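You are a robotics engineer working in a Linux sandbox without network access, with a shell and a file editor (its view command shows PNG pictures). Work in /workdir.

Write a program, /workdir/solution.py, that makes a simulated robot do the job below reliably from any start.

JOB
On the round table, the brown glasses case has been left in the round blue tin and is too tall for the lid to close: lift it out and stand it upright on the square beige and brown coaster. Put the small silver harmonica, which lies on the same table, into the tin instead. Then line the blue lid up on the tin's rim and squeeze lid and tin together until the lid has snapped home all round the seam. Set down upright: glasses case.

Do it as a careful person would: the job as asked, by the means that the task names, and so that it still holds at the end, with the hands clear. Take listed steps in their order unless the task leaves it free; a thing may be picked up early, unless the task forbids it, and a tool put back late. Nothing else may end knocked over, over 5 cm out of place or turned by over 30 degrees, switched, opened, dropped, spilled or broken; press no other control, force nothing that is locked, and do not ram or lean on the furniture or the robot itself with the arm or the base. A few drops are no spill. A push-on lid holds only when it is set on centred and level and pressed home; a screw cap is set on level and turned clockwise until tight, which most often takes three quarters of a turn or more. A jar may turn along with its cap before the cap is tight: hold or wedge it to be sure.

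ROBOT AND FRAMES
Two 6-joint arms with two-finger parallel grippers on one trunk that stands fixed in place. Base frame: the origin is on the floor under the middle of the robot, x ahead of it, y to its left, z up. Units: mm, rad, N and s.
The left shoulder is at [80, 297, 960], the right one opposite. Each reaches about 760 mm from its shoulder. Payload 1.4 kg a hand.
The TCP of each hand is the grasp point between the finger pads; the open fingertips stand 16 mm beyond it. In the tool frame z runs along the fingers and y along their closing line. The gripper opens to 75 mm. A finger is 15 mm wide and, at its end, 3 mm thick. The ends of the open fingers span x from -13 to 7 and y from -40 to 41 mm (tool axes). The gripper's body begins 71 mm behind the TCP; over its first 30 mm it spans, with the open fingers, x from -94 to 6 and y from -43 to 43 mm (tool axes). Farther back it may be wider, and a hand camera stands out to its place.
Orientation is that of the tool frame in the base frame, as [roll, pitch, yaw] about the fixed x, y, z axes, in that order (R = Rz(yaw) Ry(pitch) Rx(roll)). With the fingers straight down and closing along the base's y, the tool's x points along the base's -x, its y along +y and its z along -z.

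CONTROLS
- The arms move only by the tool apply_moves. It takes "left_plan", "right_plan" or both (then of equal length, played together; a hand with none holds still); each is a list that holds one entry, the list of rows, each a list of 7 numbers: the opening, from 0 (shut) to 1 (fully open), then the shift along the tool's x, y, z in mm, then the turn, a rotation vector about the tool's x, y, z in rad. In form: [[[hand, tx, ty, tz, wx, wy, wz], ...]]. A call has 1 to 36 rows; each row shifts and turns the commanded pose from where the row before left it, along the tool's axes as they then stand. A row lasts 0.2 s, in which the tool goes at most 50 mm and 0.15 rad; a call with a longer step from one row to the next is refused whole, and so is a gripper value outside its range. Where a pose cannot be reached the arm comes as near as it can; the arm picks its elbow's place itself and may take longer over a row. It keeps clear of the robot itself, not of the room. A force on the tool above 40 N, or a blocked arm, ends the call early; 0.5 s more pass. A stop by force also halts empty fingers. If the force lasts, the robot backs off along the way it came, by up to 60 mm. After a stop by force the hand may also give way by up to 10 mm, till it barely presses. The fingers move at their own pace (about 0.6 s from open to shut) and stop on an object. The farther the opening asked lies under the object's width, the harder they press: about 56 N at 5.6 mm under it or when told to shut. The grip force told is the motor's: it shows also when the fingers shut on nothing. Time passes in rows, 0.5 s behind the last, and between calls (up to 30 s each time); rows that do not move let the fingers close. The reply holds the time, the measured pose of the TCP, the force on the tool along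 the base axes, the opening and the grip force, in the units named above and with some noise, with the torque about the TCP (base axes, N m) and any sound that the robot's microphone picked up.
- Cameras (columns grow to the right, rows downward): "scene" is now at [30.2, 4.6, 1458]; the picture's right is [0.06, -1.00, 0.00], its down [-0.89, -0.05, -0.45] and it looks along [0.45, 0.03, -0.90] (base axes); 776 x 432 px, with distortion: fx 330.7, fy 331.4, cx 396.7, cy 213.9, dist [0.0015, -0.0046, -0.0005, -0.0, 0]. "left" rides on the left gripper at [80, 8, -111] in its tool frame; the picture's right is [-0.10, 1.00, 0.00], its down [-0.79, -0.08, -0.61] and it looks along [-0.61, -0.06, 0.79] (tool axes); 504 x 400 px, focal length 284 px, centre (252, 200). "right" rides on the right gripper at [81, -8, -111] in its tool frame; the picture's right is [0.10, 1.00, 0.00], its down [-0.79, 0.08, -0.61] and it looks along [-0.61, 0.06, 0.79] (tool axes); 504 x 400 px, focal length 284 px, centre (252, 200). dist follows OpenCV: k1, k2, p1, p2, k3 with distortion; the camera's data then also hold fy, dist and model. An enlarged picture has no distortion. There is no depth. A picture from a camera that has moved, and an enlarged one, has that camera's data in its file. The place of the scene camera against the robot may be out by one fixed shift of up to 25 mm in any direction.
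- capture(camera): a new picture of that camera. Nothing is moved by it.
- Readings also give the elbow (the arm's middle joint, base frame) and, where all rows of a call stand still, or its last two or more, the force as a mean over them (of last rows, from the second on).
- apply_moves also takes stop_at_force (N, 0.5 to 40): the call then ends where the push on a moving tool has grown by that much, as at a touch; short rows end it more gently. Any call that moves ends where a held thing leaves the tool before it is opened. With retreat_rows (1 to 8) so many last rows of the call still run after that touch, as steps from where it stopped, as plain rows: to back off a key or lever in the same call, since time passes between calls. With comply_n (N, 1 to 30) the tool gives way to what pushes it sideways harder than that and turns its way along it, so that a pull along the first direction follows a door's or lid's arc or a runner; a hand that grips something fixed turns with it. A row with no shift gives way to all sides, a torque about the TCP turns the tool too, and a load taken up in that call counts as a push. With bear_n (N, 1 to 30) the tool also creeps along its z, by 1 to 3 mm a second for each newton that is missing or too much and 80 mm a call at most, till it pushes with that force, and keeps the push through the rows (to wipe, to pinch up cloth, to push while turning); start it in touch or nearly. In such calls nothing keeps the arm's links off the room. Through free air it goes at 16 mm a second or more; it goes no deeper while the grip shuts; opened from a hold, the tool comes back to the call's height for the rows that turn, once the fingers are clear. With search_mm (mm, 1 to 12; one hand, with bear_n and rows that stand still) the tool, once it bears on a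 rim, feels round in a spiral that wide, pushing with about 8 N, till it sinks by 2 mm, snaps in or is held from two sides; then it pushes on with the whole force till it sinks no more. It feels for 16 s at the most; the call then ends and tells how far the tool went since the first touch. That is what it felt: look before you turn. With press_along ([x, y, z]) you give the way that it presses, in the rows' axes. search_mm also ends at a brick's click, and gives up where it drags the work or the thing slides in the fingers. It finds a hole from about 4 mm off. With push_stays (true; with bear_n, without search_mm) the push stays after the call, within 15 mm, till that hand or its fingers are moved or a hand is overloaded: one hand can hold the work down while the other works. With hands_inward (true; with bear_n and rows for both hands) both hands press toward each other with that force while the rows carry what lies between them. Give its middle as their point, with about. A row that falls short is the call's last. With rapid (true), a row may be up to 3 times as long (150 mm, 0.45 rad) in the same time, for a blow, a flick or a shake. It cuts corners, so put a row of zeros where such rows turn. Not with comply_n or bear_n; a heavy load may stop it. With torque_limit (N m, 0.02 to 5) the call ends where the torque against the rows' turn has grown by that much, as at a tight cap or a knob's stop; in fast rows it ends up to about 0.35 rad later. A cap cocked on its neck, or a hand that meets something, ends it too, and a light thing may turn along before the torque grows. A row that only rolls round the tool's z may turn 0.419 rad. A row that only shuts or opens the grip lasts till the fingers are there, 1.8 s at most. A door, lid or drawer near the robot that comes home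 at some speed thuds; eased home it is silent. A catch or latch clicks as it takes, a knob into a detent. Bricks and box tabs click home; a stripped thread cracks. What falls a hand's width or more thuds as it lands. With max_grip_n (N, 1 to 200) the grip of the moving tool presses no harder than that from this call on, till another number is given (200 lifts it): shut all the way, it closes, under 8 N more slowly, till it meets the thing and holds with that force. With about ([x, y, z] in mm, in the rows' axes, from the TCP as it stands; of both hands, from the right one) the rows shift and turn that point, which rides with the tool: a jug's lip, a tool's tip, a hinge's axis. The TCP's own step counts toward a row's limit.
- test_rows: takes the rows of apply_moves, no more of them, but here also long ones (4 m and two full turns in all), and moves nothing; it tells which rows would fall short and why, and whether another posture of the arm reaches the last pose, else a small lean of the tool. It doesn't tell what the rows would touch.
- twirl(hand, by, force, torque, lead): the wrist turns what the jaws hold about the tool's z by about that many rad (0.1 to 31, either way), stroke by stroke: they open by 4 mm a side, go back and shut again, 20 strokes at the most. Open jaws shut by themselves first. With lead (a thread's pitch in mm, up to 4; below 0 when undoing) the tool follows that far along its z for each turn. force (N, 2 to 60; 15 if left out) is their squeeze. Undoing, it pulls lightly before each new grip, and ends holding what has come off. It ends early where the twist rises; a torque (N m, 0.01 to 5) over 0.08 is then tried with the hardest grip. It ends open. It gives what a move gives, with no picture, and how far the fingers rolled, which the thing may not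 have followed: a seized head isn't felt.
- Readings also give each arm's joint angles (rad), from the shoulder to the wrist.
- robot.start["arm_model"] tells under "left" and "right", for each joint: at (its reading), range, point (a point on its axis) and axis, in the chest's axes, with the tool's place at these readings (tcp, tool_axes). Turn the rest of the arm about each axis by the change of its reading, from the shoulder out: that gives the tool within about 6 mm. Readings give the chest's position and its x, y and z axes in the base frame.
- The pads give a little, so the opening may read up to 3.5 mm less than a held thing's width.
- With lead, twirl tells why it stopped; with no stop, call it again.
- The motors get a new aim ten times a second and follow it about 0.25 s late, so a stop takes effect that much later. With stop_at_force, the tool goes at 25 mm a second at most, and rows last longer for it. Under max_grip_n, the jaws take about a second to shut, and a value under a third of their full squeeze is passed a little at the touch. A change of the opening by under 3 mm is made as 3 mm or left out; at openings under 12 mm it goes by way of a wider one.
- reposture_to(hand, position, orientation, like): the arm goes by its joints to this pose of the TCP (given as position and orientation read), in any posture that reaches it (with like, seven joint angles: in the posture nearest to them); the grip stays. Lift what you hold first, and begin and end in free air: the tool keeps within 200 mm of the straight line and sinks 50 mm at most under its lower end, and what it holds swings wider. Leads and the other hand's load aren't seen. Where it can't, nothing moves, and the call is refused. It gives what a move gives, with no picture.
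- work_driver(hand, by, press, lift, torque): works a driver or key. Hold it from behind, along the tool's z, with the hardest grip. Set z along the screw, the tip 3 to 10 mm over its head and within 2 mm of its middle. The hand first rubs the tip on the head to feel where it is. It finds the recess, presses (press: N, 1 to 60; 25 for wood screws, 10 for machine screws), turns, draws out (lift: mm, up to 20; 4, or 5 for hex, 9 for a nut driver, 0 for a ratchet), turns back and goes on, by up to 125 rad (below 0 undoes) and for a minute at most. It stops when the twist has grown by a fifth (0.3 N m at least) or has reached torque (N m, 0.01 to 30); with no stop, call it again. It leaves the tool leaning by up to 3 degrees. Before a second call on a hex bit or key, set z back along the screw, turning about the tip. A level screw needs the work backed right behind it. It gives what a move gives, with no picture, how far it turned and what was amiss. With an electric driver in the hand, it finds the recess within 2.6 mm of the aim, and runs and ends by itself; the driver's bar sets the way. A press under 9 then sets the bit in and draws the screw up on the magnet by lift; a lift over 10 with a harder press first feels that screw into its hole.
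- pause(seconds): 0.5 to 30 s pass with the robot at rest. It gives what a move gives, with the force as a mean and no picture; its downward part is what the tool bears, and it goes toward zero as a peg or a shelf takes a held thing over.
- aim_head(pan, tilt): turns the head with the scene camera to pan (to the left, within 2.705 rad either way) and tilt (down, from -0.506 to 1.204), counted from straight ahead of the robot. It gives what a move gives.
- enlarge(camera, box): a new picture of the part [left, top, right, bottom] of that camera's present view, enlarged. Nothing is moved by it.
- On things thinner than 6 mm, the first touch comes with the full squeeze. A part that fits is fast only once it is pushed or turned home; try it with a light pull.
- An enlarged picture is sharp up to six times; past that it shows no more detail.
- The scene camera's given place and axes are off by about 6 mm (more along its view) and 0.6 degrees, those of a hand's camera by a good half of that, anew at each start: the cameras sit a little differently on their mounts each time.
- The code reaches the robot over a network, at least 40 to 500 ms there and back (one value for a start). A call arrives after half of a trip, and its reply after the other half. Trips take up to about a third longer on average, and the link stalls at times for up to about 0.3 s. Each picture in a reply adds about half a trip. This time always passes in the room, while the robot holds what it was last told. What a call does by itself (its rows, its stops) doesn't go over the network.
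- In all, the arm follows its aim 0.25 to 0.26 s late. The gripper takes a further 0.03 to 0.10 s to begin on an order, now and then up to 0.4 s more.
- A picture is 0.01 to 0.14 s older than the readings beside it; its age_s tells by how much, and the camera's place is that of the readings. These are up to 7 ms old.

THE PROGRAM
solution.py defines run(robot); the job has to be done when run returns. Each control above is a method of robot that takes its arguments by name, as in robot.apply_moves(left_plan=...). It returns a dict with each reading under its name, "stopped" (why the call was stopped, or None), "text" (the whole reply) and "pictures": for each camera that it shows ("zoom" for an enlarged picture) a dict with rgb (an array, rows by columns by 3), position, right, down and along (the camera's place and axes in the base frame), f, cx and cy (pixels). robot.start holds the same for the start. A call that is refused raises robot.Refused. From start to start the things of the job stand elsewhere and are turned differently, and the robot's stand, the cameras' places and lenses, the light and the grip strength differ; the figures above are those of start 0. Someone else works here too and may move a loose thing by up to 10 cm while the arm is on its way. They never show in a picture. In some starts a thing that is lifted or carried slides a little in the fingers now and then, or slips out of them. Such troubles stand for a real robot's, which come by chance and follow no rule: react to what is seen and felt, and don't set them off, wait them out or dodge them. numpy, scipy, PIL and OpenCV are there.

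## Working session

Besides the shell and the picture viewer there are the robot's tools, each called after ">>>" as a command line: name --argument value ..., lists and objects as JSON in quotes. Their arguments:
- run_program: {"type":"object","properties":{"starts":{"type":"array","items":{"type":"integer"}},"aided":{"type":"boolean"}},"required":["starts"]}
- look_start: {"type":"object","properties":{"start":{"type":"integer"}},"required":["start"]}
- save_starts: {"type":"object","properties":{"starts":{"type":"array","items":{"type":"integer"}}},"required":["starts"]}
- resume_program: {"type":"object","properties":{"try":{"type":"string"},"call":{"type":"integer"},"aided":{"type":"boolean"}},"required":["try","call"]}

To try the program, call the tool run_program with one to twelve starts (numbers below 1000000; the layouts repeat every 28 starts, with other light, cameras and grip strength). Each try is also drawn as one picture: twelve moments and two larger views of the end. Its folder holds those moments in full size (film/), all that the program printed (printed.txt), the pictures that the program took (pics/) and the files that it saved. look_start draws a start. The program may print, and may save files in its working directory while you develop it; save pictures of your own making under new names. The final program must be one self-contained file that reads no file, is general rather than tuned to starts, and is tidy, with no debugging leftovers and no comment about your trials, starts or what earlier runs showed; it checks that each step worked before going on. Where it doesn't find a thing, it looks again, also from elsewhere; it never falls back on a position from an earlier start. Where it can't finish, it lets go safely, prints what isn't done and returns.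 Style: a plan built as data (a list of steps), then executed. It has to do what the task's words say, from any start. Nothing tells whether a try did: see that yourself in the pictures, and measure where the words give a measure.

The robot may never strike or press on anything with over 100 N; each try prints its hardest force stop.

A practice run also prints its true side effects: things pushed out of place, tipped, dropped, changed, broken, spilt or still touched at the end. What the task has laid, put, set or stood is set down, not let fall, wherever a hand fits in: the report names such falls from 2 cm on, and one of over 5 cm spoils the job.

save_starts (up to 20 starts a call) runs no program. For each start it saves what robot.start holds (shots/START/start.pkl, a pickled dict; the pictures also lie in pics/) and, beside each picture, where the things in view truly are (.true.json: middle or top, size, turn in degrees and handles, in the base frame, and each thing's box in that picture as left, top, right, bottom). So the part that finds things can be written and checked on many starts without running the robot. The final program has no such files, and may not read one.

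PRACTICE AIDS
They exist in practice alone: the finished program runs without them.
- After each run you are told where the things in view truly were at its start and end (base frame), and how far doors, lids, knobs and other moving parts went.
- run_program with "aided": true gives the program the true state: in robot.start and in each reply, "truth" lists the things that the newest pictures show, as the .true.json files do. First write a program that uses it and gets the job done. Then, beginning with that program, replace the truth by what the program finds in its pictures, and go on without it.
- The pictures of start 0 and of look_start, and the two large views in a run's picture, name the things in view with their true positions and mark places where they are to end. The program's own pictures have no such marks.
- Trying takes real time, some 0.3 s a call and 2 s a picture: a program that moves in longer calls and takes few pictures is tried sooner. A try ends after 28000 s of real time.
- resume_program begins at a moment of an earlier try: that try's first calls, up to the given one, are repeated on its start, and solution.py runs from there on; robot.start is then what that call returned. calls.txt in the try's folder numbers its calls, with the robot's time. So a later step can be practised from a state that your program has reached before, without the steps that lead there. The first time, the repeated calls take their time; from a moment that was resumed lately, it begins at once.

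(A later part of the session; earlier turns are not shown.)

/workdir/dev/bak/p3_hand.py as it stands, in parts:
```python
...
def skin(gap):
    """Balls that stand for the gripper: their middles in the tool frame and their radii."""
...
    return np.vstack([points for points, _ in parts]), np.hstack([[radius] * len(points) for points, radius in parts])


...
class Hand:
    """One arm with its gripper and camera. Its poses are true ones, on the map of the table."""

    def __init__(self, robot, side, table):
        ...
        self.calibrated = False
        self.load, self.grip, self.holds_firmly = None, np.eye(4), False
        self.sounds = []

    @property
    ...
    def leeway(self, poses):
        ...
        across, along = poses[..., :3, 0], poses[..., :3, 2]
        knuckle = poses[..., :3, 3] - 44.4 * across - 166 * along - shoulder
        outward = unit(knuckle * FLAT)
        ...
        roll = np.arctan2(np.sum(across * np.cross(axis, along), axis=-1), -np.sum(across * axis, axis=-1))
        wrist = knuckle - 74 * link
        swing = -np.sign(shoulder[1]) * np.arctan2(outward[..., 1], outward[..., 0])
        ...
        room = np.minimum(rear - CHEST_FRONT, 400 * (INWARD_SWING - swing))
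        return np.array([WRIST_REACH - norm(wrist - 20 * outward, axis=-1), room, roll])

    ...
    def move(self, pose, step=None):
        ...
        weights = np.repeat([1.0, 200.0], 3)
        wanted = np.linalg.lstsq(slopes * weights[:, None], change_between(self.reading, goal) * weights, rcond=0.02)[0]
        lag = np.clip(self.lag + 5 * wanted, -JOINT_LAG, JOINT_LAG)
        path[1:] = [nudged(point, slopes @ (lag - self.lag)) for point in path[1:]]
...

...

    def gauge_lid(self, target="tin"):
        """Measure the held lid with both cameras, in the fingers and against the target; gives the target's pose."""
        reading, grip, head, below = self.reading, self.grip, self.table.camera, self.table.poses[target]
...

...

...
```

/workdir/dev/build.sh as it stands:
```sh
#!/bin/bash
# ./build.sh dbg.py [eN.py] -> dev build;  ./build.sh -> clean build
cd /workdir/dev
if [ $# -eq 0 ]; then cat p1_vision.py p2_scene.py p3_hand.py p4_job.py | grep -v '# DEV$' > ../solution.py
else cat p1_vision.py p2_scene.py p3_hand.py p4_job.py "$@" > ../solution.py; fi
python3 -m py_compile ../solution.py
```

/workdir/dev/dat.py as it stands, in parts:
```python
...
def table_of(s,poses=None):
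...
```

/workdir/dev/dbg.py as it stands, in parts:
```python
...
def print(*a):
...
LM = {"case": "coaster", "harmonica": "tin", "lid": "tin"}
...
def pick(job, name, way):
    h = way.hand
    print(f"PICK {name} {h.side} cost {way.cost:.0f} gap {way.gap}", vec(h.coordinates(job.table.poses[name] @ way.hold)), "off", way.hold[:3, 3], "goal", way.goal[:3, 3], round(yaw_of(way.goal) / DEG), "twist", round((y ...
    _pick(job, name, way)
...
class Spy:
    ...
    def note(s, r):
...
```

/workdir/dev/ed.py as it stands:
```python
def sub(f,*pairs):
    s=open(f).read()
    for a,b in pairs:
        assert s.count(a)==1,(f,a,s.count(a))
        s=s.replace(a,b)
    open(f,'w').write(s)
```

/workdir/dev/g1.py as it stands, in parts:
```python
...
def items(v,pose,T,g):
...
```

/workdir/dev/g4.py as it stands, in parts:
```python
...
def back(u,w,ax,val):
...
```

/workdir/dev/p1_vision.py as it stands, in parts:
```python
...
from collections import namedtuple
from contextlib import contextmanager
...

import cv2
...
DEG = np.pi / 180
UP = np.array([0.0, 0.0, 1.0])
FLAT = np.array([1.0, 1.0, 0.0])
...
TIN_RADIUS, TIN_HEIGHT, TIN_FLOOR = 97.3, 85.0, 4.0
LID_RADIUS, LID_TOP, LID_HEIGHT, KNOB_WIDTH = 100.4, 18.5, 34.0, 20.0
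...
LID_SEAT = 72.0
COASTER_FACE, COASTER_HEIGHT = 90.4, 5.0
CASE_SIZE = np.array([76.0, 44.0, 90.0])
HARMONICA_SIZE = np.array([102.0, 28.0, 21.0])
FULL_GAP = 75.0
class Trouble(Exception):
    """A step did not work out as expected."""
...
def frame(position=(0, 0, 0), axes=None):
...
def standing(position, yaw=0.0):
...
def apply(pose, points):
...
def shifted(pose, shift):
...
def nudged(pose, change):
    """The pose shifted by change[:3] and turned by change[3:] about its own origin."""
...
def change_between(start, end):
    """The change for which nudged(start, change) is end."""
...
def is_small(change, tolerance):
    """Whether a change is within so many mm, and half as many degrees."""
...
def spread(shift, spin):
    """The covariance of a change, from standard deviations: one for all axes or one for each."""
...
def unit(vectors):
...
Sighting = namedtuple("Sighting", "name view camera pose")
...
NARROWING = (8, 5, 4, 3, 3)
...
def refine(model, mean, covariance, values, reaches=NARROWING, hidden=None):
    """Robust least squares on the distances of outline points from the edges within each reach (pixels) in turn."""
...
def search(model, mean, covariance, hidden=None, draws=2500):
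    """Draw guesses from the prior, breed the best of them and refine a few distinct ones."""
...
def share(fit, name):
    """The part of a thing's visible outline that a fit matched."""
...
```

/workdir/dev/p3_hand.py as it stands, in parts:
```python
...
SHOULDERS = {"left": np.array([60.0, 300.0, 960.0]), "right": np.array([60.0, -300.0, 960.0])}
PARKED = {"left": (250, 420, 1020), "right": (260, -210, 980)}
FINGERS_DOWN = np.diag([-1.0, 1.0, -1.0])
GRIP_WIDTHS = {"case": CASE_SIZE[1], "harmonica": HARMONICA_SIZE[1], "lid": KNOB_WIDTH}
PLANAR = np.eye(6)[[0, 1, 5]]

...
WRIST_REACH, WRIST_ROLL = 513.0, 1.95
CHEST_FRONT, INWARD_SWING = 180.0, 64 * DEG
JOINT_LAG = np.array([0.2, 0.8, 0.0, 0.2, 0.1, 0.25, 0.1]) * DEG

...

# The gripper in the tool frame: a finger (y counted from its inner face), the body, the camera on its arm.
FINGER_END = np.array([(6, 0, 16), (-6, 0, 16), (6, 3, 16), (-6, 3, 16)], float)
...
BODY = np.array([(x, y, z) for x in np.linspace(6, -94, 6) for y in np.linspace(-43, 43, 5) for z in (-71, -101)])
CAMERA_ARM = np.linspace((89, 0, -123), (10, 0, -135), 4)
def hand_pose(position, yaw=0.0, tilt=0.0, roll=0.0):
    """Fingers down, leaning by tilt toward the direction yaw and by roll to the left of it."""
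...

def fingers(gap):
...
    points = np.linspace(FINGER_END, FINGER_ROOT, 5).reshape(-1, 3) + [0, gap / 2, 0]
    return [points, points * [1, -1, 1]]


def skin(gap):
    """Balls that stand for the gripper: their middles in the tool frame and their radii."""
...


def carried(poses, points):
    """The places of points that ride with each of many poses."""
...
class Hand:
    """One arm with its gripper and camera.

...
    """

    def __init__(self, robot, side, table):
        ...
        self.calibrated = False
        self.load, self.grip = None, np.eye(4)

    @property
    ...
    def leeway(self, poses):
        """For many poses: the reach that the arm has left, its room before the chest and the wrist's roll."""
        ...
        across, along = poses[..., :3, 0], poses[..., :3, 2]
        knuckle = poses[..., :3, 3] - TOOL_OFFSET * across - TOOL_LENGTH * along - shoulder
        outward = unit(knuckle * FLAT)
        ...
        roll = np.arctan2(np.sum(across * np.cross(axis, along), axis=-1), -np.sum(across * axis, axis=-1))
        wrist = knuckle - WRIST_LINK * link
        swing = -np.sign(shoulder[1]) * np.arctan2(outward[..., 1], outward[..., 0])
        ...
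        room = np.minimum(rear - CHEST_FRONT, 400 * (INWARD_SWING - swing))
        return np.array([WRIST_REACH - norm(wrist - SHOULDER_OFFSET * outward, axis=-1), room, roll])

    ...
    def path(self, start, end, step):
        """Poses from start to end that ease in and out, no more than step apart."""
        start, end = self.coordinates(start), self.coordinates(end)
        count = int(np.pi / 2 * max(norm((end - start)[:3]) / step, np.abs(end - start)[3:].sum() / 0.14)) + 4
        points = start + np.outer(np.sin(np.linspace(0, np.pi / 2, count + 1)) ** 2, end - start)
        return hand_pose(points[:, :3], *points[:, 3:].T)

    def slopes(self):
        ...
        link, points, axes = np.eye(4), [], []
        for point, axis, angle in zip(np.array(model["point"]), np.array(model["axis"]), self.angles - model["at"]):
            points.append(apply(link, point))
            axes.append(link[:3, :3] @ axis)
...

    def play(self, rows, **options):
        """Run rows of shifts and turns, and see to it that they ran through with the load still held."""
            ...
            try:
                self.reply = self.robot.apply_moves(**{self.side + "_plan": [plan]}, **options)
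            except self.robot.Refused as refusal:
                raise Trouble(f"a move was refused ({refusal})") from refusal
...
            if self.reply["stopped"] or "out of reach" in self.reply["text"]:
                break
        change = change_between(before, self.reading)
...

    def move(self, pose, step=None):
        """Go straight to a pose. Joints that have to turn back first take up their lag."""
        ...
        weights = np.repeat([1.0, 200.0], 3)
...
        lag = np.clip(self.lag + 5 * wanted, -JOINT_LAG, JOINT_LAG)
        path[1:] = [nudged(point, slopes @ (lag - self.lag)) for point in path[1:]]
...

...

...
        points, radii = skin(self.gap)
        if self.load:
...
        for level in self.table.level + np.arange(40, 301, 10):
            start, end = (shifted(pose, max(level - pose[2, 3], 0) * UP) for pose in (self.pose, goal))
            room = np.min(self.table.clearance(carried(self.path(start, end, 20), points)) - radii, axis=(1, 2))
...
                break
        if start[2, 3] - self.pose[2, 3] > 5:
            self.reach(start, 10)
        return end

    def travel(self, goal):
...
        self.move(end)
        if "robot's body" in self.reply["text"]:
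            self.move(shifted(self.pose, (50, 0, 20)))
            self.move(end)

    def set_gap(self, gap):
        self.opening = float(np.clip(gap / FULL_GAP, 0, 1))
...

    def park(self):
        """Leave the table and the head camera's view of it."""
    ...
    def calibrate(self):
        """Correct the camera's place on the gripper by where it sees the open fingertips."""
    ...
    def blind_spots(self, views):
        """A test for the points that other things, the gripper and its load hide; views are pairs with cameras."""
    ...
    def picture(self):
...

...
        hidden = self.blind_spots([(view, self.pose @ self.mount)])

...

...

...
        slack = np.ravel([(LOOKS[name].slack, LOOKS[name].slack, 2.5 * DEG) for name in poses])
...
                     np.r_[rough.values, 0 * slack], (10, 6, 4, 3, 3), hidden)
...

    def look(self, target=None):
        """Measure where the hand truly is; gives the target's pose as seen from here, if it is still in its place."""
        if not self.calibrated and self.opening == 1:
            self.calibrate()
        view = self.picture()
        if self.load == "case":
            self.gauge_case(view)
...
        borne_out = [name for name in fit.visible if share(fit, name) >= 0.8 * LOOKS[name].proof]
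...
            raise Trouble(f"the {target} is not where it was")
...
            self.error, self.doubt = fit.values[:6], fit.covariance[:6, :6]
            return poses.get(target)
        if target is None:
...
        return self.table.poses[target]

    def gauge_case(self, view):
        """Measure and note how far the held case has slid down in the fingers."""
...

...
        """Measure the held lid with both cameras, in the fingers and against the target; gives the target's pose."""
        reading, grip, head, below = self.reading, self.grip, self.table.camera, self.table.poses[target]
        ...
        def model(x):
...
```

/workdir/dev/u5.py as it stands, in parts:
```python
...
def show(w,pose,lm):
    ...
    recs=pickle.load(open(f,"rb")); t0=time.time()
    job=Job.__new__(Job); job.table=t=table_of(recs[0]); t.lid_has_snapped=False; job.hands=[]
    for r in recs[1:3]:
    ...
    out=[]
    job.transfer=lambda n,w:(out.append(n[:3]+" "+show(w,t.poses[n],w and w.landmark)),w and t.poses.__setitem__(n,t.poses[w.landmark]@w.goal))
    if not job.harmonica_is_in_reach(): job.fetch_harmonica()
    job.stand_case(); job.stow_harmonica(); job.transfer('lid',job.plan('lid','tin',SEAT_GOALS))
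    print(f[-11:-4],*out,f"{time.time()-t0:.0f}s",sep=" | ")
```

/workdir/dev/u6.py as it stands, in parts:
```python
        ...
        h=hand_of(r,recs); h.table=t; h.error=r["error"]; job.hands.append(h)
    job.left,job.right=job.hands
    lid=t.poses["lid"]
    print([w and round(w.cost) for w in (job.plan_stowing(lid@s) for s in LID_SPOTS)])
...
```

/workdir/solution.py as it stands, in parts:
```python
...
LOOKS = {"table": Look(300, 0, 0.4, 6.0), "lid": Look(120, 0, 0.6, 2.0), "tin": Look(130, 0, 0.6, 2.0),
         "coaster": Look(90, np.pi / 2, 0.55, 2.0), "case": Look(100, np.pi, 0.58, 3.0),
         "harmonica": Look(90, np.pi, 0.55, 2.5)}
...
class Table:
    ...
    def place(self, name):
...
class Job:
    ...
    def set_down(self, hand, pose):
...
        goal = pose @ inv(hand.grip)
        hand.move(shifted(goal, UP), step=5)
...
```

```bash
cd /workdir/dev && python3 - <<'E'
from ed import sub
s=open("p3_hand.py").read()
a=s.index("    def look(self, target=None):"); b=s.index("    def gauge_lid(")
s=s[:a]+'''    def locate(self, view, doubt):
        """Fit the hand's error to a picture, with each thing free to lie a little off its place on the map."""
        reading, poses = self.reading, self.table.poses
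        hidden = self.blind_spots([(view, self.pose @ self.mount)])

        def as_mapped(x):
            return [Sighting(name, view, nudged(reading, x) @ self.mount, pose) for name, pose in poses.items()]

        def loosened(x):
            return [sighting._replace(pose=nudged(sighting.pose, x[..., 6 + 3 * k:9 + 3 * k] @ PLANAR))
                    for k, sighting in enumerate(as_mapped(x[..., :6]))]

        rough = search(as_mapped, self.error, doubt, hidden)
        slack = np.ravel([(LOOKS[name].slack, LOOKS[name].slack, 2.5 * DEG) for name in poses])
        fit = refine(loosened, np.r_[self.error, 0 * slack], block_diag(doubt, np.diag(slack ** 2)),
                     np.r_[rough.values, 0 * slack], (10, 6, 4, 3, 3), hidden)
        self.debug(view, loosened(fit.values), fit, hidden)  # DEV
        return fit, {sighting.name: sighting.pose for sighting in loosened(fit.values)}

    def look(self, target=None):
        """Measure where the hand truly is; gives the target's pose as seen from here, if it is still in its place."""
        if not self.calibrated and self.opening == 1:
            self.calibrate()
        view = self.picture()
        if self.load == "case":
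            self.gauge_case(view)
        fit, poses = self.locate(view, self.doubt)
        if sum(fit.matched.values()) < 0.65 * sum(fit.visible.values()):
            fit, poses = self.locate(view, self.doubt + spread(7, 2 * DEG))
        borne_out = [name for name in fit.visible if share(fit, name) >= 0.8 * LOOKS[name].proof]
        if target not in borne_out and fit.visible.get(target, 0) >= ENOUGH_POINTS:
            raise Trouble(f"the {target} is not where it was")
        if sum(fit.matched[name] for name in borne_out) >= ENOUGH_POINTS:
            self.error, self.doubt = fit.values[:6], fit.covariance[:6, :6]
            return poses.get(target)
        if target is None:
            raise Trouble(f"the {self.side} hand's camera does not recognise the table")
        return self.table.poses[target]

    def gauge_case(self, view):
        """Measure and note how far the held case has slid down in the fingers."""
        camera, held = self.pose @ self.mount, self.pose @ self.grip
        guesses = [shifted(held, -slide * UP) for slide in range(0, 49, 12)]
        found = self.table.best_of("case", view, camera, guesses, spread((2, 2, 5), 2 * DEG), (12, *NARROWING),
                                   self.blind_spots([(view, camera)]))
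        slide = 0.0 if found is None else held[2, 3] - found[2, 3]
        print("    case slide", found is not None and round(slide, 1))  # DEV
        if slide > 4:
            self.grip = inv(self.pose) @ shifted(held, -slide * UP)
        return slide

'''+s[b:]
a=s.index("    def travel(self, goal):"); b=s.index("    def set_gap(")
s=s[:a]+'''    def rise(self, goal):
        """Rise as far as needed to pass over everything on the way to a goal; gives the end of that way."""
        points, radii = skin(self.gap)
        if self.load:
            corners = apply(self.grip, SOLIDS[self.load])
            points, radii = np.vstack([points, corners]), np.r_[radii, np.zeros(len(corners))]
        for level in self.table.level + np.arange(40, 301, 10):
            start, end = (shifted(pose, max(level - pose[2, 3], 0) * UP) for pose in (self.pose, goal))
            room = np.min(self.table.clearance(carried(self.path(start, end, 20), points)) - radii, axis=(1, 2))
            if np.all(room > PASSING_ROOM):
                break
        if start[2, 3] - self.pose[2, 3] > 5:
            self.reach(start, 10)
        return end

    def travel(self, goal):
        """Go over everything to the goal or to above it, round the chest if that is in the way."""
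        end = self.rise(goal)
        self.move(end)
        if "robot's body" in self.reply["text"]:
            self.move(shifted(self.pose, (50, 0, 20)))
            self.move(end)

'''+s[b:]
open("p3_hand.py","w").write(s)
sub("p3_hand.py",
('''WRIST_REACH, WRIST_ROLL = 513.0, 1.95
CHEST_FRONT, INWARD_SWING = 180.0, 64 * DEG
JOINT_LAG = np.array([0.2, 0.8, 0.0, 0.2, 0.1, 0.25, 0.1]) * DEG
FINGERS_DOWN = np.diag([-1.0, 1.0, -1.0])
GRIP_WIDTHS = {"case": CASE_SIZE[1], "harmonica": HARMONICA_SIZE[1], "lid": KNOB_WIDTH}
PLANAR = np.eye(6)[[0, 1, 5]]
''','''FINGERS_DOWN = np.diag([-1.0, 1.0, -1.0])
GRIP_WIDTHS = {"case": CASE_SIZE[1], "harmonica": HARMONICA_SIZE[1], "lid": KNOB_WIDTH}
PLANAR = np.eye(6)[[0, 1, 5]]

# The arm: its last links, its limits, and how far each joint's command turns before the joint follows.
TOOL_OFFSET, TOOL_LENGTH, WRIST_LINK, SHOULDER_OFFSET = 44.4, 166.0, 74.0, 20.0
WRIST_REACH, WRIST_ROLL = 513.0, 1.95
CHEST_FRONT, INWARD_SWING = 180.0, 64 * DEG
JOINT_LAG = np.array([0.2, 0.8, 0.0, 0.2, 0.1, 0.25, 0.1]) * DEG

# The room to leave on the way, in the order of Table.clearance, and the outline points that fix a hand's pose.
PASSING_ROOM = (35, 35, 12)
ENOUGH_POINTS = 14
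'''),
("- 44.4 * across - 166 * along","- TOOL_OFFSET * across - TOOL_LENGTH * along"),
("knuckle - 74 * link","knuckle - WRIST_LINK * link"),
("wrist - 20 * outward","wrist - SHOULDER_OFFSET * outward"),
('''    parts = [(np.vstack(fingers(gap)), 0.0), (BODY[::2], 6.0), (CAMERA_ARM[:1], 26.0), (CAMERA_ARM[1:], 16.0)]
    return np.vstack([points for points, _ in parts]), np.hstack([[radius] * len(points) for points, radius in parts])
''','''    parts = [np.vstack(fingers(gap)), BODY[::2], CAMERA_ARM[:1], CAMERA_ARM[1:]]
    return np.vstack(parts), np.repeat([0.0, 6.0, 26.0, 16.0], [len(points) for points in parts])
'''),
('''    """One arm with its gripper and camera. Its poses are true ones, on the map of the table."""
''','''    """One arm with its gripper and camera.

    Its poses are true ones, on the map of the table: the reading nudged by an error that the camera
    measures, and whose covariance, the doubt, grows with each move. The camera's mount and the grip,
    which is the frame of the thing to be handled, are given in the tool frame.
    """
'''),
('''        self.load, self.grip, self.holds_firmly = None, np.eye(4), False
        self.sounds = []
''','''        self.load, self.grip = None, np.eye(4)
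'''),
('''            try:
                self.reply = self.robot.apply_moves(**{self.side + "_plan": [plan]}, **options)
            except self.robot.Refused as refusal:
                raise Trouble(f"a move was refused ({refusal})") from refusal
            self.sounds += re.findall("snap|pop", str(self.reply.get("heard")))
''','''            try:
                self.reply = self.robot.apply_moves(**{self.side + "_plan": [plan]}, **options)
            except self.robot.Refused as refusal:
                raise Trouble(f"a move was refused ({refusal})") from refusal
            for sound in re.findall("snap|pop", str(self.reply.get("heard"))):
                self.table.lid_has_snapped = sound == "snap"
'''),
('''        count = int(np.pi / 2 * max(norm((end - start)[:3]) / step, np.abs(end - start)[3:].sum() / 0.14)) + 4
''','''        count = int(np.pi / 2 * max(norm((end - start)[:3]) / step, np.abs(end - start)[3:].sum() / 0.14)) + 4
'''),
('''        for point, axis, angle in zip(np.array(model["point"]), np.array(model["axis"]), self.angles - model["at"]):
''','''        for point, axis, angle in zip(np.array(model["point"]), np.array(model["axis"]), self.angles - model["at"]):
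'''),
('''        wanted = np.linalg.lstsq(slopes * weights[:, None], change_between(self.reading, goal) * weights, rcond=0.02)[0]
''','''        change = change_between(self.reading, goal)
        wanted = np.linalg.lstsq(slopes * weights[:, None], change * weights, rcond=0.02)[0]
'''),
('''def fingers(gap):
''','''def fingers(gap):
    """Points along the edges of each finger, in the tool frame."""
'''),
('''    def gauge_lid(self, target="tin"):
        """Measure the held lid with both cameras, in the fingers and against the target; gives the target's pose."""''',
'''    def gauge_lid(self, target):
        """Measure the held lid with both cameras, in the fingers and against the target; gives the target's pose."""'''),
)
E
cat > p4_job.py <<'E'


# ---------------------------------------------------------------------------- planning

# How a thing is taken: the finger gaps to choose from, the fingertips' height over its foot, the height from which
# the hand comes down on it and how exactly; then the choices of the hand's heading, of its place along the thing,
# of its tilt, and of its twist against the thing, which the shutting fingers turn into line (angles in degrees).
Handling = namedtuple("Handling", "gaps tips hover tolerance headings offsets tilts twists")
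HANDLING = {
    "case": Handling((74, 60), 42.0, 60, 4.5, (0, 180), [0], range(0, 41, 5), [0]),
    "harmonica": Handling((74, 58, 44), 4.5, 30, 3.5,
                          (0, 180), range(-40, 41, 10), range(-10, 51, 5), range(-30, 31, 10)),
    "lid": Handling([50], LID_TOP + 3.5, 25, 2.5, range(0, 360, 15), [0], range(0, 31, 5), [0]),
}
RELEASE_GAP = 24

# A way to move a thing: the hand's pose in the thing's frame and its finger gap as it takes hold, that pose
# once the thing lies square in the fingers, and the thing's goal in the frame of a landmark.
Transfer = namedtuple("Transfer", "cost hand hold gap settled landmark goal")

# Goals in their landmark's frame, each with what it costs to choose it.
COASTER_GOALS = [(standing(COASTER_HEIGHT * UP, yaw * DEG), 0) for yaw in range(0, 360, 90)]
FLOOR_GOALS = [(standing(TIN_FLOOR * UP, yaw * DEG) @ frame((shift, 0, 0)), 0.1 * abs(shift))
               for yaw in range(0, 360, 30) for shift in (-18, 0, 18)]
SEAT_GOALS = [(standing(LID_SEAT * UP, yaw * DEG), 0) for yaw in range(0, 360, 15)]
LID_SPOTS = [standing((LID_TOP - 1) * UP, yaw * DEG) @ frame((0, 58, 0)) for yaw in range(0, 360, 20)]
HALF_TURN = standing((0, 0, 0), np.pi)


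def holds(name, gap):
    """Ways to take hold of a thing, each as taken and as settled in the fingers, with its awkwardness."""
    how = HANDLING[name]
    yaw, offset, tilt, twist = (grid.ravel() for grid in np.meshgrid(how.headings, how.offsets, how.tilts, how.twists))
    taken, settled = (hand_pose((0, 0, 0), heading * DEG, tilt * DEG) for heading in (yaw + twist, yaw))
    for poses in (taken, settled):
        lowest = carried(poses, FINGER_END)[..., 2].min(1)
        poses[:, :3, 3] = np.outer(offset, [1, 0, 0]) - 8 * FLAT * poses[:, :3, 2] + np.outer(how.tips - lowest, UP)
    spare = gap - GRIP_WIDTHS[name] / np.cos(twist * DEG) - 35 * np.tan(np.abs(twist) * DEG)
    cost = 0.02 * (offset ** 2 + twist ** 2 + 0.6 * tilt ** 2) + 0.3 * np.abs([offset, twist, tilt]).sum(0)
    return taken, settled, np.where(spare > 15, cost + np.maximum(26 - spare, 0), np.inf)


def difficulty(hand, poses, gap, name):
    """What it costs to bring a hand to each of these poses at a thing; infinite where it cannot be done."""
    reach, room, roll = np.minimum(hand.leeway(poses), hand.leeway(shifted(poses, 60 * UP)))
    rows = (reach > 0) & (room > 8) & (np.abs(roll) < WRIST_ROLL)
    strain = np.sum(np.maximum([49 - reach, 42 - room], 0) ** 2, axis=0) / 18 + 6 * roll ** 2
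    cost = np.where(rows, strain, np.inf)
    if rows.any():
        points, radii = skin(gap)
        gone = [name, "case"] if hand.table.near("case", "tin", TIN_RADIUS) else [name]
        below, beside, clutter = np.min(hand.table.clearance(carried(poses[rows], points), gone) - radii, axis=-1)
        tightness = 2.5 * np.maximum(16 - np.minimum(beside, clutter), 0) + 150 * (clutter < 3)
        cost[rows] += np.where((below < 0) | (beside < 3), np.inf, tightness)
    return cost


def plan_transfer(hands, name, pose, landmark, goals):
    """The easiest way to move a thing from a pose to one of the goals; None if there is none."""
    best, release = None, GRIP_WIDTHS[name] + RELEASE_GAP
    for hand, gap in product(hands, HANDLING[name].gaps):
        taken, settled, cost = holds(name, gap)
        rows = np.isfinite(cost)
        cost[rows] += difficulty(hand, pose @ taken[rows], gap, name)
        for goal, extra in goals:
            rows = [k for k in np.argsort(cost)[:60] if cost[k] + extra < (best.cost if best else np.inf)]
            if not rows:
                continue
            arrivals = hand.table.poses[landmark] @ goal @ settled[rows]
            total = cost[rows] + extra + difficulty(hand, arrivals, release, name)
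            if total.min() < (best.cost if best else np.inf):
                k = rows[np.argmin(total)]
                best = Transfer(total.min(), hand, taken[k], gap, settled[k], landmark, goal)
    return best


# ---------------------------------------------------------------------------- the job

HEAD_AIMS = [(0.25, 1.05), (0.0, 0.95), (0.5, 0.95), (0.25, 1.2), (-0.3, 1.05)]
EASY = 35
GREATEST_SLIDE = 14
HOOK_TIP = 7 * DEG
PRESSES = (12, 22, 30)


class Job:
    def __init__(self, robot):
        self.table = Table(robot)
        self.hands = [Hand(robot, side, self.table) for side in ("left", "right")]

    # -------- taking stock

    def survey(self):
        """With the hands out of the way, find every thing anew."""
        table = self.table
        for hand in self.hands:
            hand.park()
        if "table" not in table.poses and not any(table.find_table(*aim) for aim in HEAD_AIMS):
            table.poses = {}
            raise Trouble("the table with the tin and its lid is not to be seen")
        missing = table.survey()
        self.report(missing)  # DEV
        for hand in self.hands:
            if missing or not hand.calibrated:
                missing = self.look_over_table(hand, missing)
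        if missing:
            raise Trouble("not found: " + ", ".join(missing))

    def look_over_table(self, hand, names):
        """Let a hand measure its pose over the table and look for things; gives those that are still missing."""
        table = self.table
        bearing = hand.bearing(table.place("table"))
        lookout = apply(standing(SHOULDERS[hand.side] * FLAT, bearing), (370, 0, table.level + 235))
        hand.opening = 1.0
        hand.move(hand_pose(lookout, bearing, -6 * DEG))
        hand.look()
        for name in names:
            view, camera = hand.picture(), hand.pose @ hand.mount
            table.note(name, table.sweep(name, view, camera, hand.blind_spots([(view, camera)])))
        hand.park()
        return [name for name in names if name not in table.poses]

    def case_is_on_coaster(self):
        return self.table.near("case", "coaster", 14)

    def harmonica_is_in_tin(self):
        return self.table.near("harmonica", "tin", TIN_RADIUS - 30)

    def harmonica_is_in_reach(self):
        """Whether one hand can put it into the tin with ease, or as well as it ever will."""
        if self.harmonica_is_in_tin():
            return True
        way = self.plan("harmonica", "tin", FLOOR_GOALS)
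        return way is not None and (way.cost < EASY or self.table.near("harmonica", "lid", LID_RADIUS))

    def lid_is_home(self):
        return self.table.near("lid", "tin", 8) and self.table.lid_has_snapped

    # -------- handling

    def plan(self, name, landmark, goals):
        return plan_transfer(self.hands, name, self.table.poses[name], landmark, goals)

    def approach(self, hand, landmark, goal, heights, tolerance, look):
        """Bring the hand's grip down over a goal in a landmark's frame, measuring and correcting at each height."""
        hand.travel(shifted(self.table.poses[landmark] @ goal, heights[0] * UP) @ inv(hand.grip))
        aim = look(landmark) @ goal
        for height in heights:
            allowed = tolerance + (height - heights[-1]) / 12
            for _ in range(3):
                miss = change_between(hand.pose @ hand.grip, shifted(aim, height * UP))
                if is_small(miss * [1, 1, 0.8 if height == 0 else 0.3, 1, 1, 1], allowed):
                    break
                hand.reach(shifted(aim, height * UP) @ inv(hand.grip), allowed, step=15)
                aim = look(landmark) @ goal
            if norm(FLAT * (hand.pose @ hand.grip - aim)[:3, 3]) > allowed + 5:
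                raise Trouble(f"the {hand.side} hand does not get to the {landmark}")
        return aim

    def pick(self, name, way):
        """Shut the fingers on a thing, and note how it lies in them."""
        hand, how = way.hand, HANDLING[name]
        hand.grip, hand.opening = inv(way.hold), way.gap / FULL_GAP
        pose = self.approach(hand, name, np.eye(4), (how.hover, 0), how.tolerance, hand.look)
        hand.set_gap(0)
        if abs(hand.gap - GRIP_WIDTHS[name]) > 8:
            raise Trouble(f"the fingers did not shut on the {name}")
        del self.table.poses[name]
        miss = change_between(hand.grip, inv(hand.pose) @ pose)
        hand.load, hand.grip = name, nudged(inv(way.settled), miss * [1, 0, 1, 0, 1, 0])

    def set_down(self, hand, pose):
        """Lower the load until a surface holds it up, let go and draw back."""
        name, goal = hand.load, pose @ inv(hand.grip)
        hand.move(shifted(goal, UP), step=5)
        for _ in range(5):
            height = hand.pose[2, 3]
            hand.move(shifted(hand.pose, -4 * UP), step=3)
            if height - hand.pose[2, 3] < 1.5 or hand.pose[2, 3] < goal[2, 3] - 6:
                break
        self.release(hand, pose)
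        hand.move(shifted(hand.pose, 75 * UP), step=20)

    def release(self, hand, pose):
        """Open the fingers round the load, which stays at this pose."""
        name, hand.load = hand.load, None
        self.table.poses[name] = pose
        hand.set_gap(GRIP_WIDTHS[name] + RELEASE_GAP)

    @contextmanager
    def holding(self, name, way):
        """Pick a thing up; if what follows goes wrong, put it back where it was."""
        if way is None:
            raise Trouble(f"there is no way to move the {name}")
        hand = way.hand
        self.pick(name, way)
        origin, error = hand.pose @ hand.grip, hand.error
        try:
            yield hand
        except Trouble:
            if hand.load:
                above = shifted(origin, 20 * UP) @ inv(hand.grip)
                hand.travel(above)
                hand.error = error
                hand.reach(above, 4, step=20)
                self.set_down(hand, origin)
            raise

    def transfer(self, name, way):
        with self.holding(name, way) as hand:
            if name == "case":
                hand.rise(shifted(self.table.poses[way.landmark] @ way.goal, 45 * UP) @ inv(hand.grip))
                if hand.gauge_case(hand.picture()) > GREATEST_SLIDE:
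                    raise Trouble("the case has slid too far down in the fingers to be carried")
            self.set_down(hand, self.approach(hand, way.landmark, way.goal, (45, 15), 3.5, hand.look))

    def let_go(self):
        """Open any fingers that are still shut after a step has gone wrong."""
        for hand in self.hands:
            if hand.opening == 0:
                hand.load = None
                hand.set_gap(hand.gap + RELEASE_GAP)

    # -------- the steps

    def fetch_harmonica(self):
        """Lay the harmonica on the lid, at a spot from which a hand can take it on into the tin."""
        goals = []
        for spot in LID_SPOTS:
            onward = plan_transfer(self.hands, "harmonica", self.table.poses["lid"] @ spot, "tin", FLOOR_GOALS)
            if onward:
                goals += [(spot, onward.cost), (spot @ HALF_TURN, onward.cost)]
        self.transfer("harmonica", self.plan("harmonica", "lid", goals))

    def stand_case(self):
        self.transfer("case", self.plan("case", "coaster", COASTER_GOALS))

    def stow_harmonica(self):
        self.transfer("harmonica", self.plan("harmonica", "tin", FLOOR_GOALS))

    def close_tin(self):
        """Seat the lid, then squeeze it onto the tin, which the table backs, harder and harder until it snaps."""
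        way = self.plan("lid", "tin", SEAT_GOALS)
        with self.holding("lid", way) as hand:
            if not any(self.seat_lid(hand, way.goal) for _ in range(4)):
                raise Trouble("the lid does not go over the rim")
        self.release(hand, self.table.poses["tin"] @ way.goal)
        for force in PRESSES:
            hand.play(np.zeros((16, 6)), bear_n=force)
            if self.table.lid_has_snapped:
                break
        hand.move(shifted(hand.pose, 75 * UP), step=20)

    def seat_lid(self, hand, goal):
        """Hook the near edge of the tipped lid over the rim, slide it up to the wall and let the far edge down."""
        poses = self.table.poses
        ahead = -unit(FLAT * (poses["tin"] @ goal @ inv(hand.grip))[:3, 0])

        def lid_at(shift, height, tip):
            return nudged(poses["tin"] @ goal, np.r_[shift * ahead + height * UP, tip * np.cross(ahead, UP)])

        self.approach(hand, "tin", inv(poses["tin"]) @ lid_at(-10, 0, HOOK_TIP), (48, 33), 2.5, hand.gauge_lid)
        for shift, height, tip in ((-8, 18, HOOK_TIP), (5, 17, HOOK_TIP), (2, -2, 0)):
            hand.move(lid_at(shift, height, tip) @ inv(hand.grip), step=3)
            hand.gauge_lid("tin")
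        off = change_between(lid_at(0, 0, 0), hand.pose @ hand.grip)
        return self.table.lid_has_snapped or (norm(off[:2]) < 5 and off[2] < 7 and norm(off[3:5]) < 3 * DEG)


Step = namedtuple("Step", "title is_done action")
PLAN = [
    Step("bring the harmonica within easy reach of the tin", Job.harmonica_is_in_reach, Job.fetch_harmonica),
    Step("stand the glasses case on the coaster", Job.case_is_on_coaster, Job.stand_case),
    Step("lay the harmonica in the tin", Job.harmonica_is_in_tin, Job.stow_harmonica),
    Step("line the lid up and press it home", Job.lid_is_home, Job.close_tin),
]
ROUNDS = 20


def run(robot):
    """Look at the table, do the first step that is not done, and look again, until none is left."""
    job, left_to_do = Job(robot), PLAN
    for rounds_left in range(ROUNDS, -1, -1):
        try:
            job.let_go()
            job.survey()
            left_to_do = [step for step in PLAN if not step.is_done(job)]
            if not left_to_do or not rounds_left:
                break
            print("Next:", left_to_do[0].title)
            left_to_do[0].action(job)
        except (Trouble, robot.Refused) as trouble:
            print("Trouble:", trouble)
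    print("Not done: " + "; ".join(step.title for step in left_to_do) if left_to_do else "The job is done.")
E
python3 - <<'E'
from ed import sub
sub("p4_job.py",("name, goal = hand.load, pose @ inv(hand.grip)","goal = pose @ inv(hand.grip)"))
sub("p1_vision.py",("from contextlib import contextmanager\n","from contextlib import contextmanager\nfrom itertools import product\n"))
s=open("dbg.py").read()
a=s.index(', h.leeway(job.table.poses[LM'); b=s.index("\n",a)
s=s[:a]+", h.leeway(job.table.poses[way.landmark] @ way.goal @ way.settled))"+s[b:]
open("dbg.py","w").write(s)
sub("u5.py",("    job.left,job.right=job.hands\n",""),("lambda n,w,lm:(out.append(n[:3]+\" \"+show(w,t.poses[n],lm)),w and t.poses.__setitem__(n,t.poses[lm]@w.goal))","lambda n,w:(out.append(n[:3]+\" \"+show(w,t.poses[n],w and w.landmark)),w and t.poses.__setitem__(n,t.poses[w.landmark]@w.goal))"),
("job.stow_harmonica()","job.stow_harmonica(); job.transfer('lid',job.plan('lid','tin',SEAT_GOALS))"),("t=table_of(recs[0]);","t=table_of(recs[0]); t.lid_has_snapped=False;"))
E
awk 'length>120{print FILENAME":"FNR": "length}' p*.py; ./build.sh; python3 -m pyflakes ../solution.py 2>&1 | head; python3 u5.py '020*' | sed 's/ lee[^|]*//g'
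```

```text
python3.13: No module named pyflakes
start24 | cas l c35 g74 y-89 t30 tw0 o4| har l c29 g58 y-17 t30 tw0 o4| lid l c0 g50 y-30 t0 tw0 o0| 0s
start25 | cas l c36 g74 y-88 t5 tw0 o1| har l c46 g74 y-61 t20 tw30 o2| lid l c0 g50 y-45 t-0 tw0 o0| 0s
start27 | har l c89 g58 y-30 t45 tw20 o5| cas l c33 g74 y-89 t5 tw0 o1| har l c12 g58 y-80 t10 tw0 o11| lid l c0 g50 y-45 t0 tw0 o0| 4s
start28 | har r c51 g74 y11 t40 tw0 o-5| cas l c70 g74 y-89 t35 tw0 o5| har l c16 g58 y0 t15 tw0 o-12| lid l c4 g50 y-30 t10 tw0 o-1| 3s
start29 | cas l c37 g74 y-88 t30 tw0 o4| har l c34 g74 y22 t30 tw350 o-14| lid l c0 g50 y-30 t-0 tw0 o0| 0s
start30 | har r c68 g74 y62 t50 tw350 o-6| cas l c29 g74 y-89 t0 tw0 o0| har l c12 g58 y-80 t10 tw0 o11| lid l c0 g50 y-45 t-0 tw0 o0| 3s
start31 | har r c37 g74 y30 t25 tw0 o-13| cas l c33 g74 y-88 t30 tw0 o4| har l c12 g58 y-80 t10 tw0 o11| lid l c0 g50 y-45 t-0 tw0 o0| 4s
start32 | har r c44 g74 y-2 t35 tw0 o-5| cas l c33 g74 y-89 t30 tw0 o4| har l c15 g58 y-0 t10 tw0 o-11| lid l c0 g50 y-45 t0 tw0 o0| 4s
start33 | har r c179 g74 y30 t50 tw330 o-45| cas l c37 g74 y-89 t30 tw0 o4| har l c13 g58 y-0 t10 tw0 o-11| lid l c0 g50 y-30 t-0 tw0 o0| 3s
start34 | har r c66 g74 y65 t40 tw340 o-5| cas l c33 g74 y-90 t30 tw0 o4| har l c15 g58 y-100 t10 tw0 o11| lid l c0 g50 y-45 t0 tw0 o0| 4s
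start35 | har r c50 g74 y-2 t40 tw0 o-5| cas l c33 g74 y-89 t30 tw0 o4| har l c15 g58 y-0 t10 tw0 o-11| lid l c0 g50 y-45 t0 tw0 o0| 3s
start36 | har r c62 g74 y28 t50 tw0 o-6| cas l c35 g74 y-89 t30 tw0 o4| har l c14 g58 y0 t10 tw0 o-11| lid l c2 g50 y-45 t5 tw0 o-0| 3s
```

```bash
cd /workdir/dev && ls; cat build.sh; wc -l p*.py ../solution.py
```

```text
a1.py
a2.py
a3.py
a4.py
bak
build.sh
chk.py
dat.py
data
dbg.py
e1.py
e2.py
e3.py
e4.py
e5.py
e6.py
e7.py
ed.py
fake.py
fk.py
g1.py
g10.py
g11.py
g12.py
g13.py
g14.py
g2.py
g3.py
g4.py
g5.py
g6.py
g7.py
g8.py
g9.py
kin0.py
lg.py
mkdata.py
ov.py
p1_vision.py
p2_scene.py
p3_hand.py
p4_job.py
poses.pkl
r1.py
r2.py
replay.py
s2.py
show.py
slide.py
sm.py
t.py
t1.py
t2.py
t3.py
t4.py
u1.py
u2.py
u3.py
u4.py
u5.py
u6.py
v1.py
v2.py
v3.py
v4.py
vis.py
xlib.py
#!/bin/bash
# ./build.sh dbg.py [eN.py] -> dev build;  ./build.sh -> clean build
cd /workdir/dev
if [ $# -eq 0 ]; then cat p1_vision.py p2_scene.py p3_hand.py p4_job.py | grep -v '# DEV$' > ../solution.py
else cat p1_vision.py p2_scene.py p3_hand.py p4_job.py "$@" > ../solution.py; fi
python3 -m py_compile ../solution.py
   395 p1_vision.py
   263 p2_scene.py
   320 p3_hand.py
   294 p4_job.py
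  1268 ../solution.py
  2540 total
```

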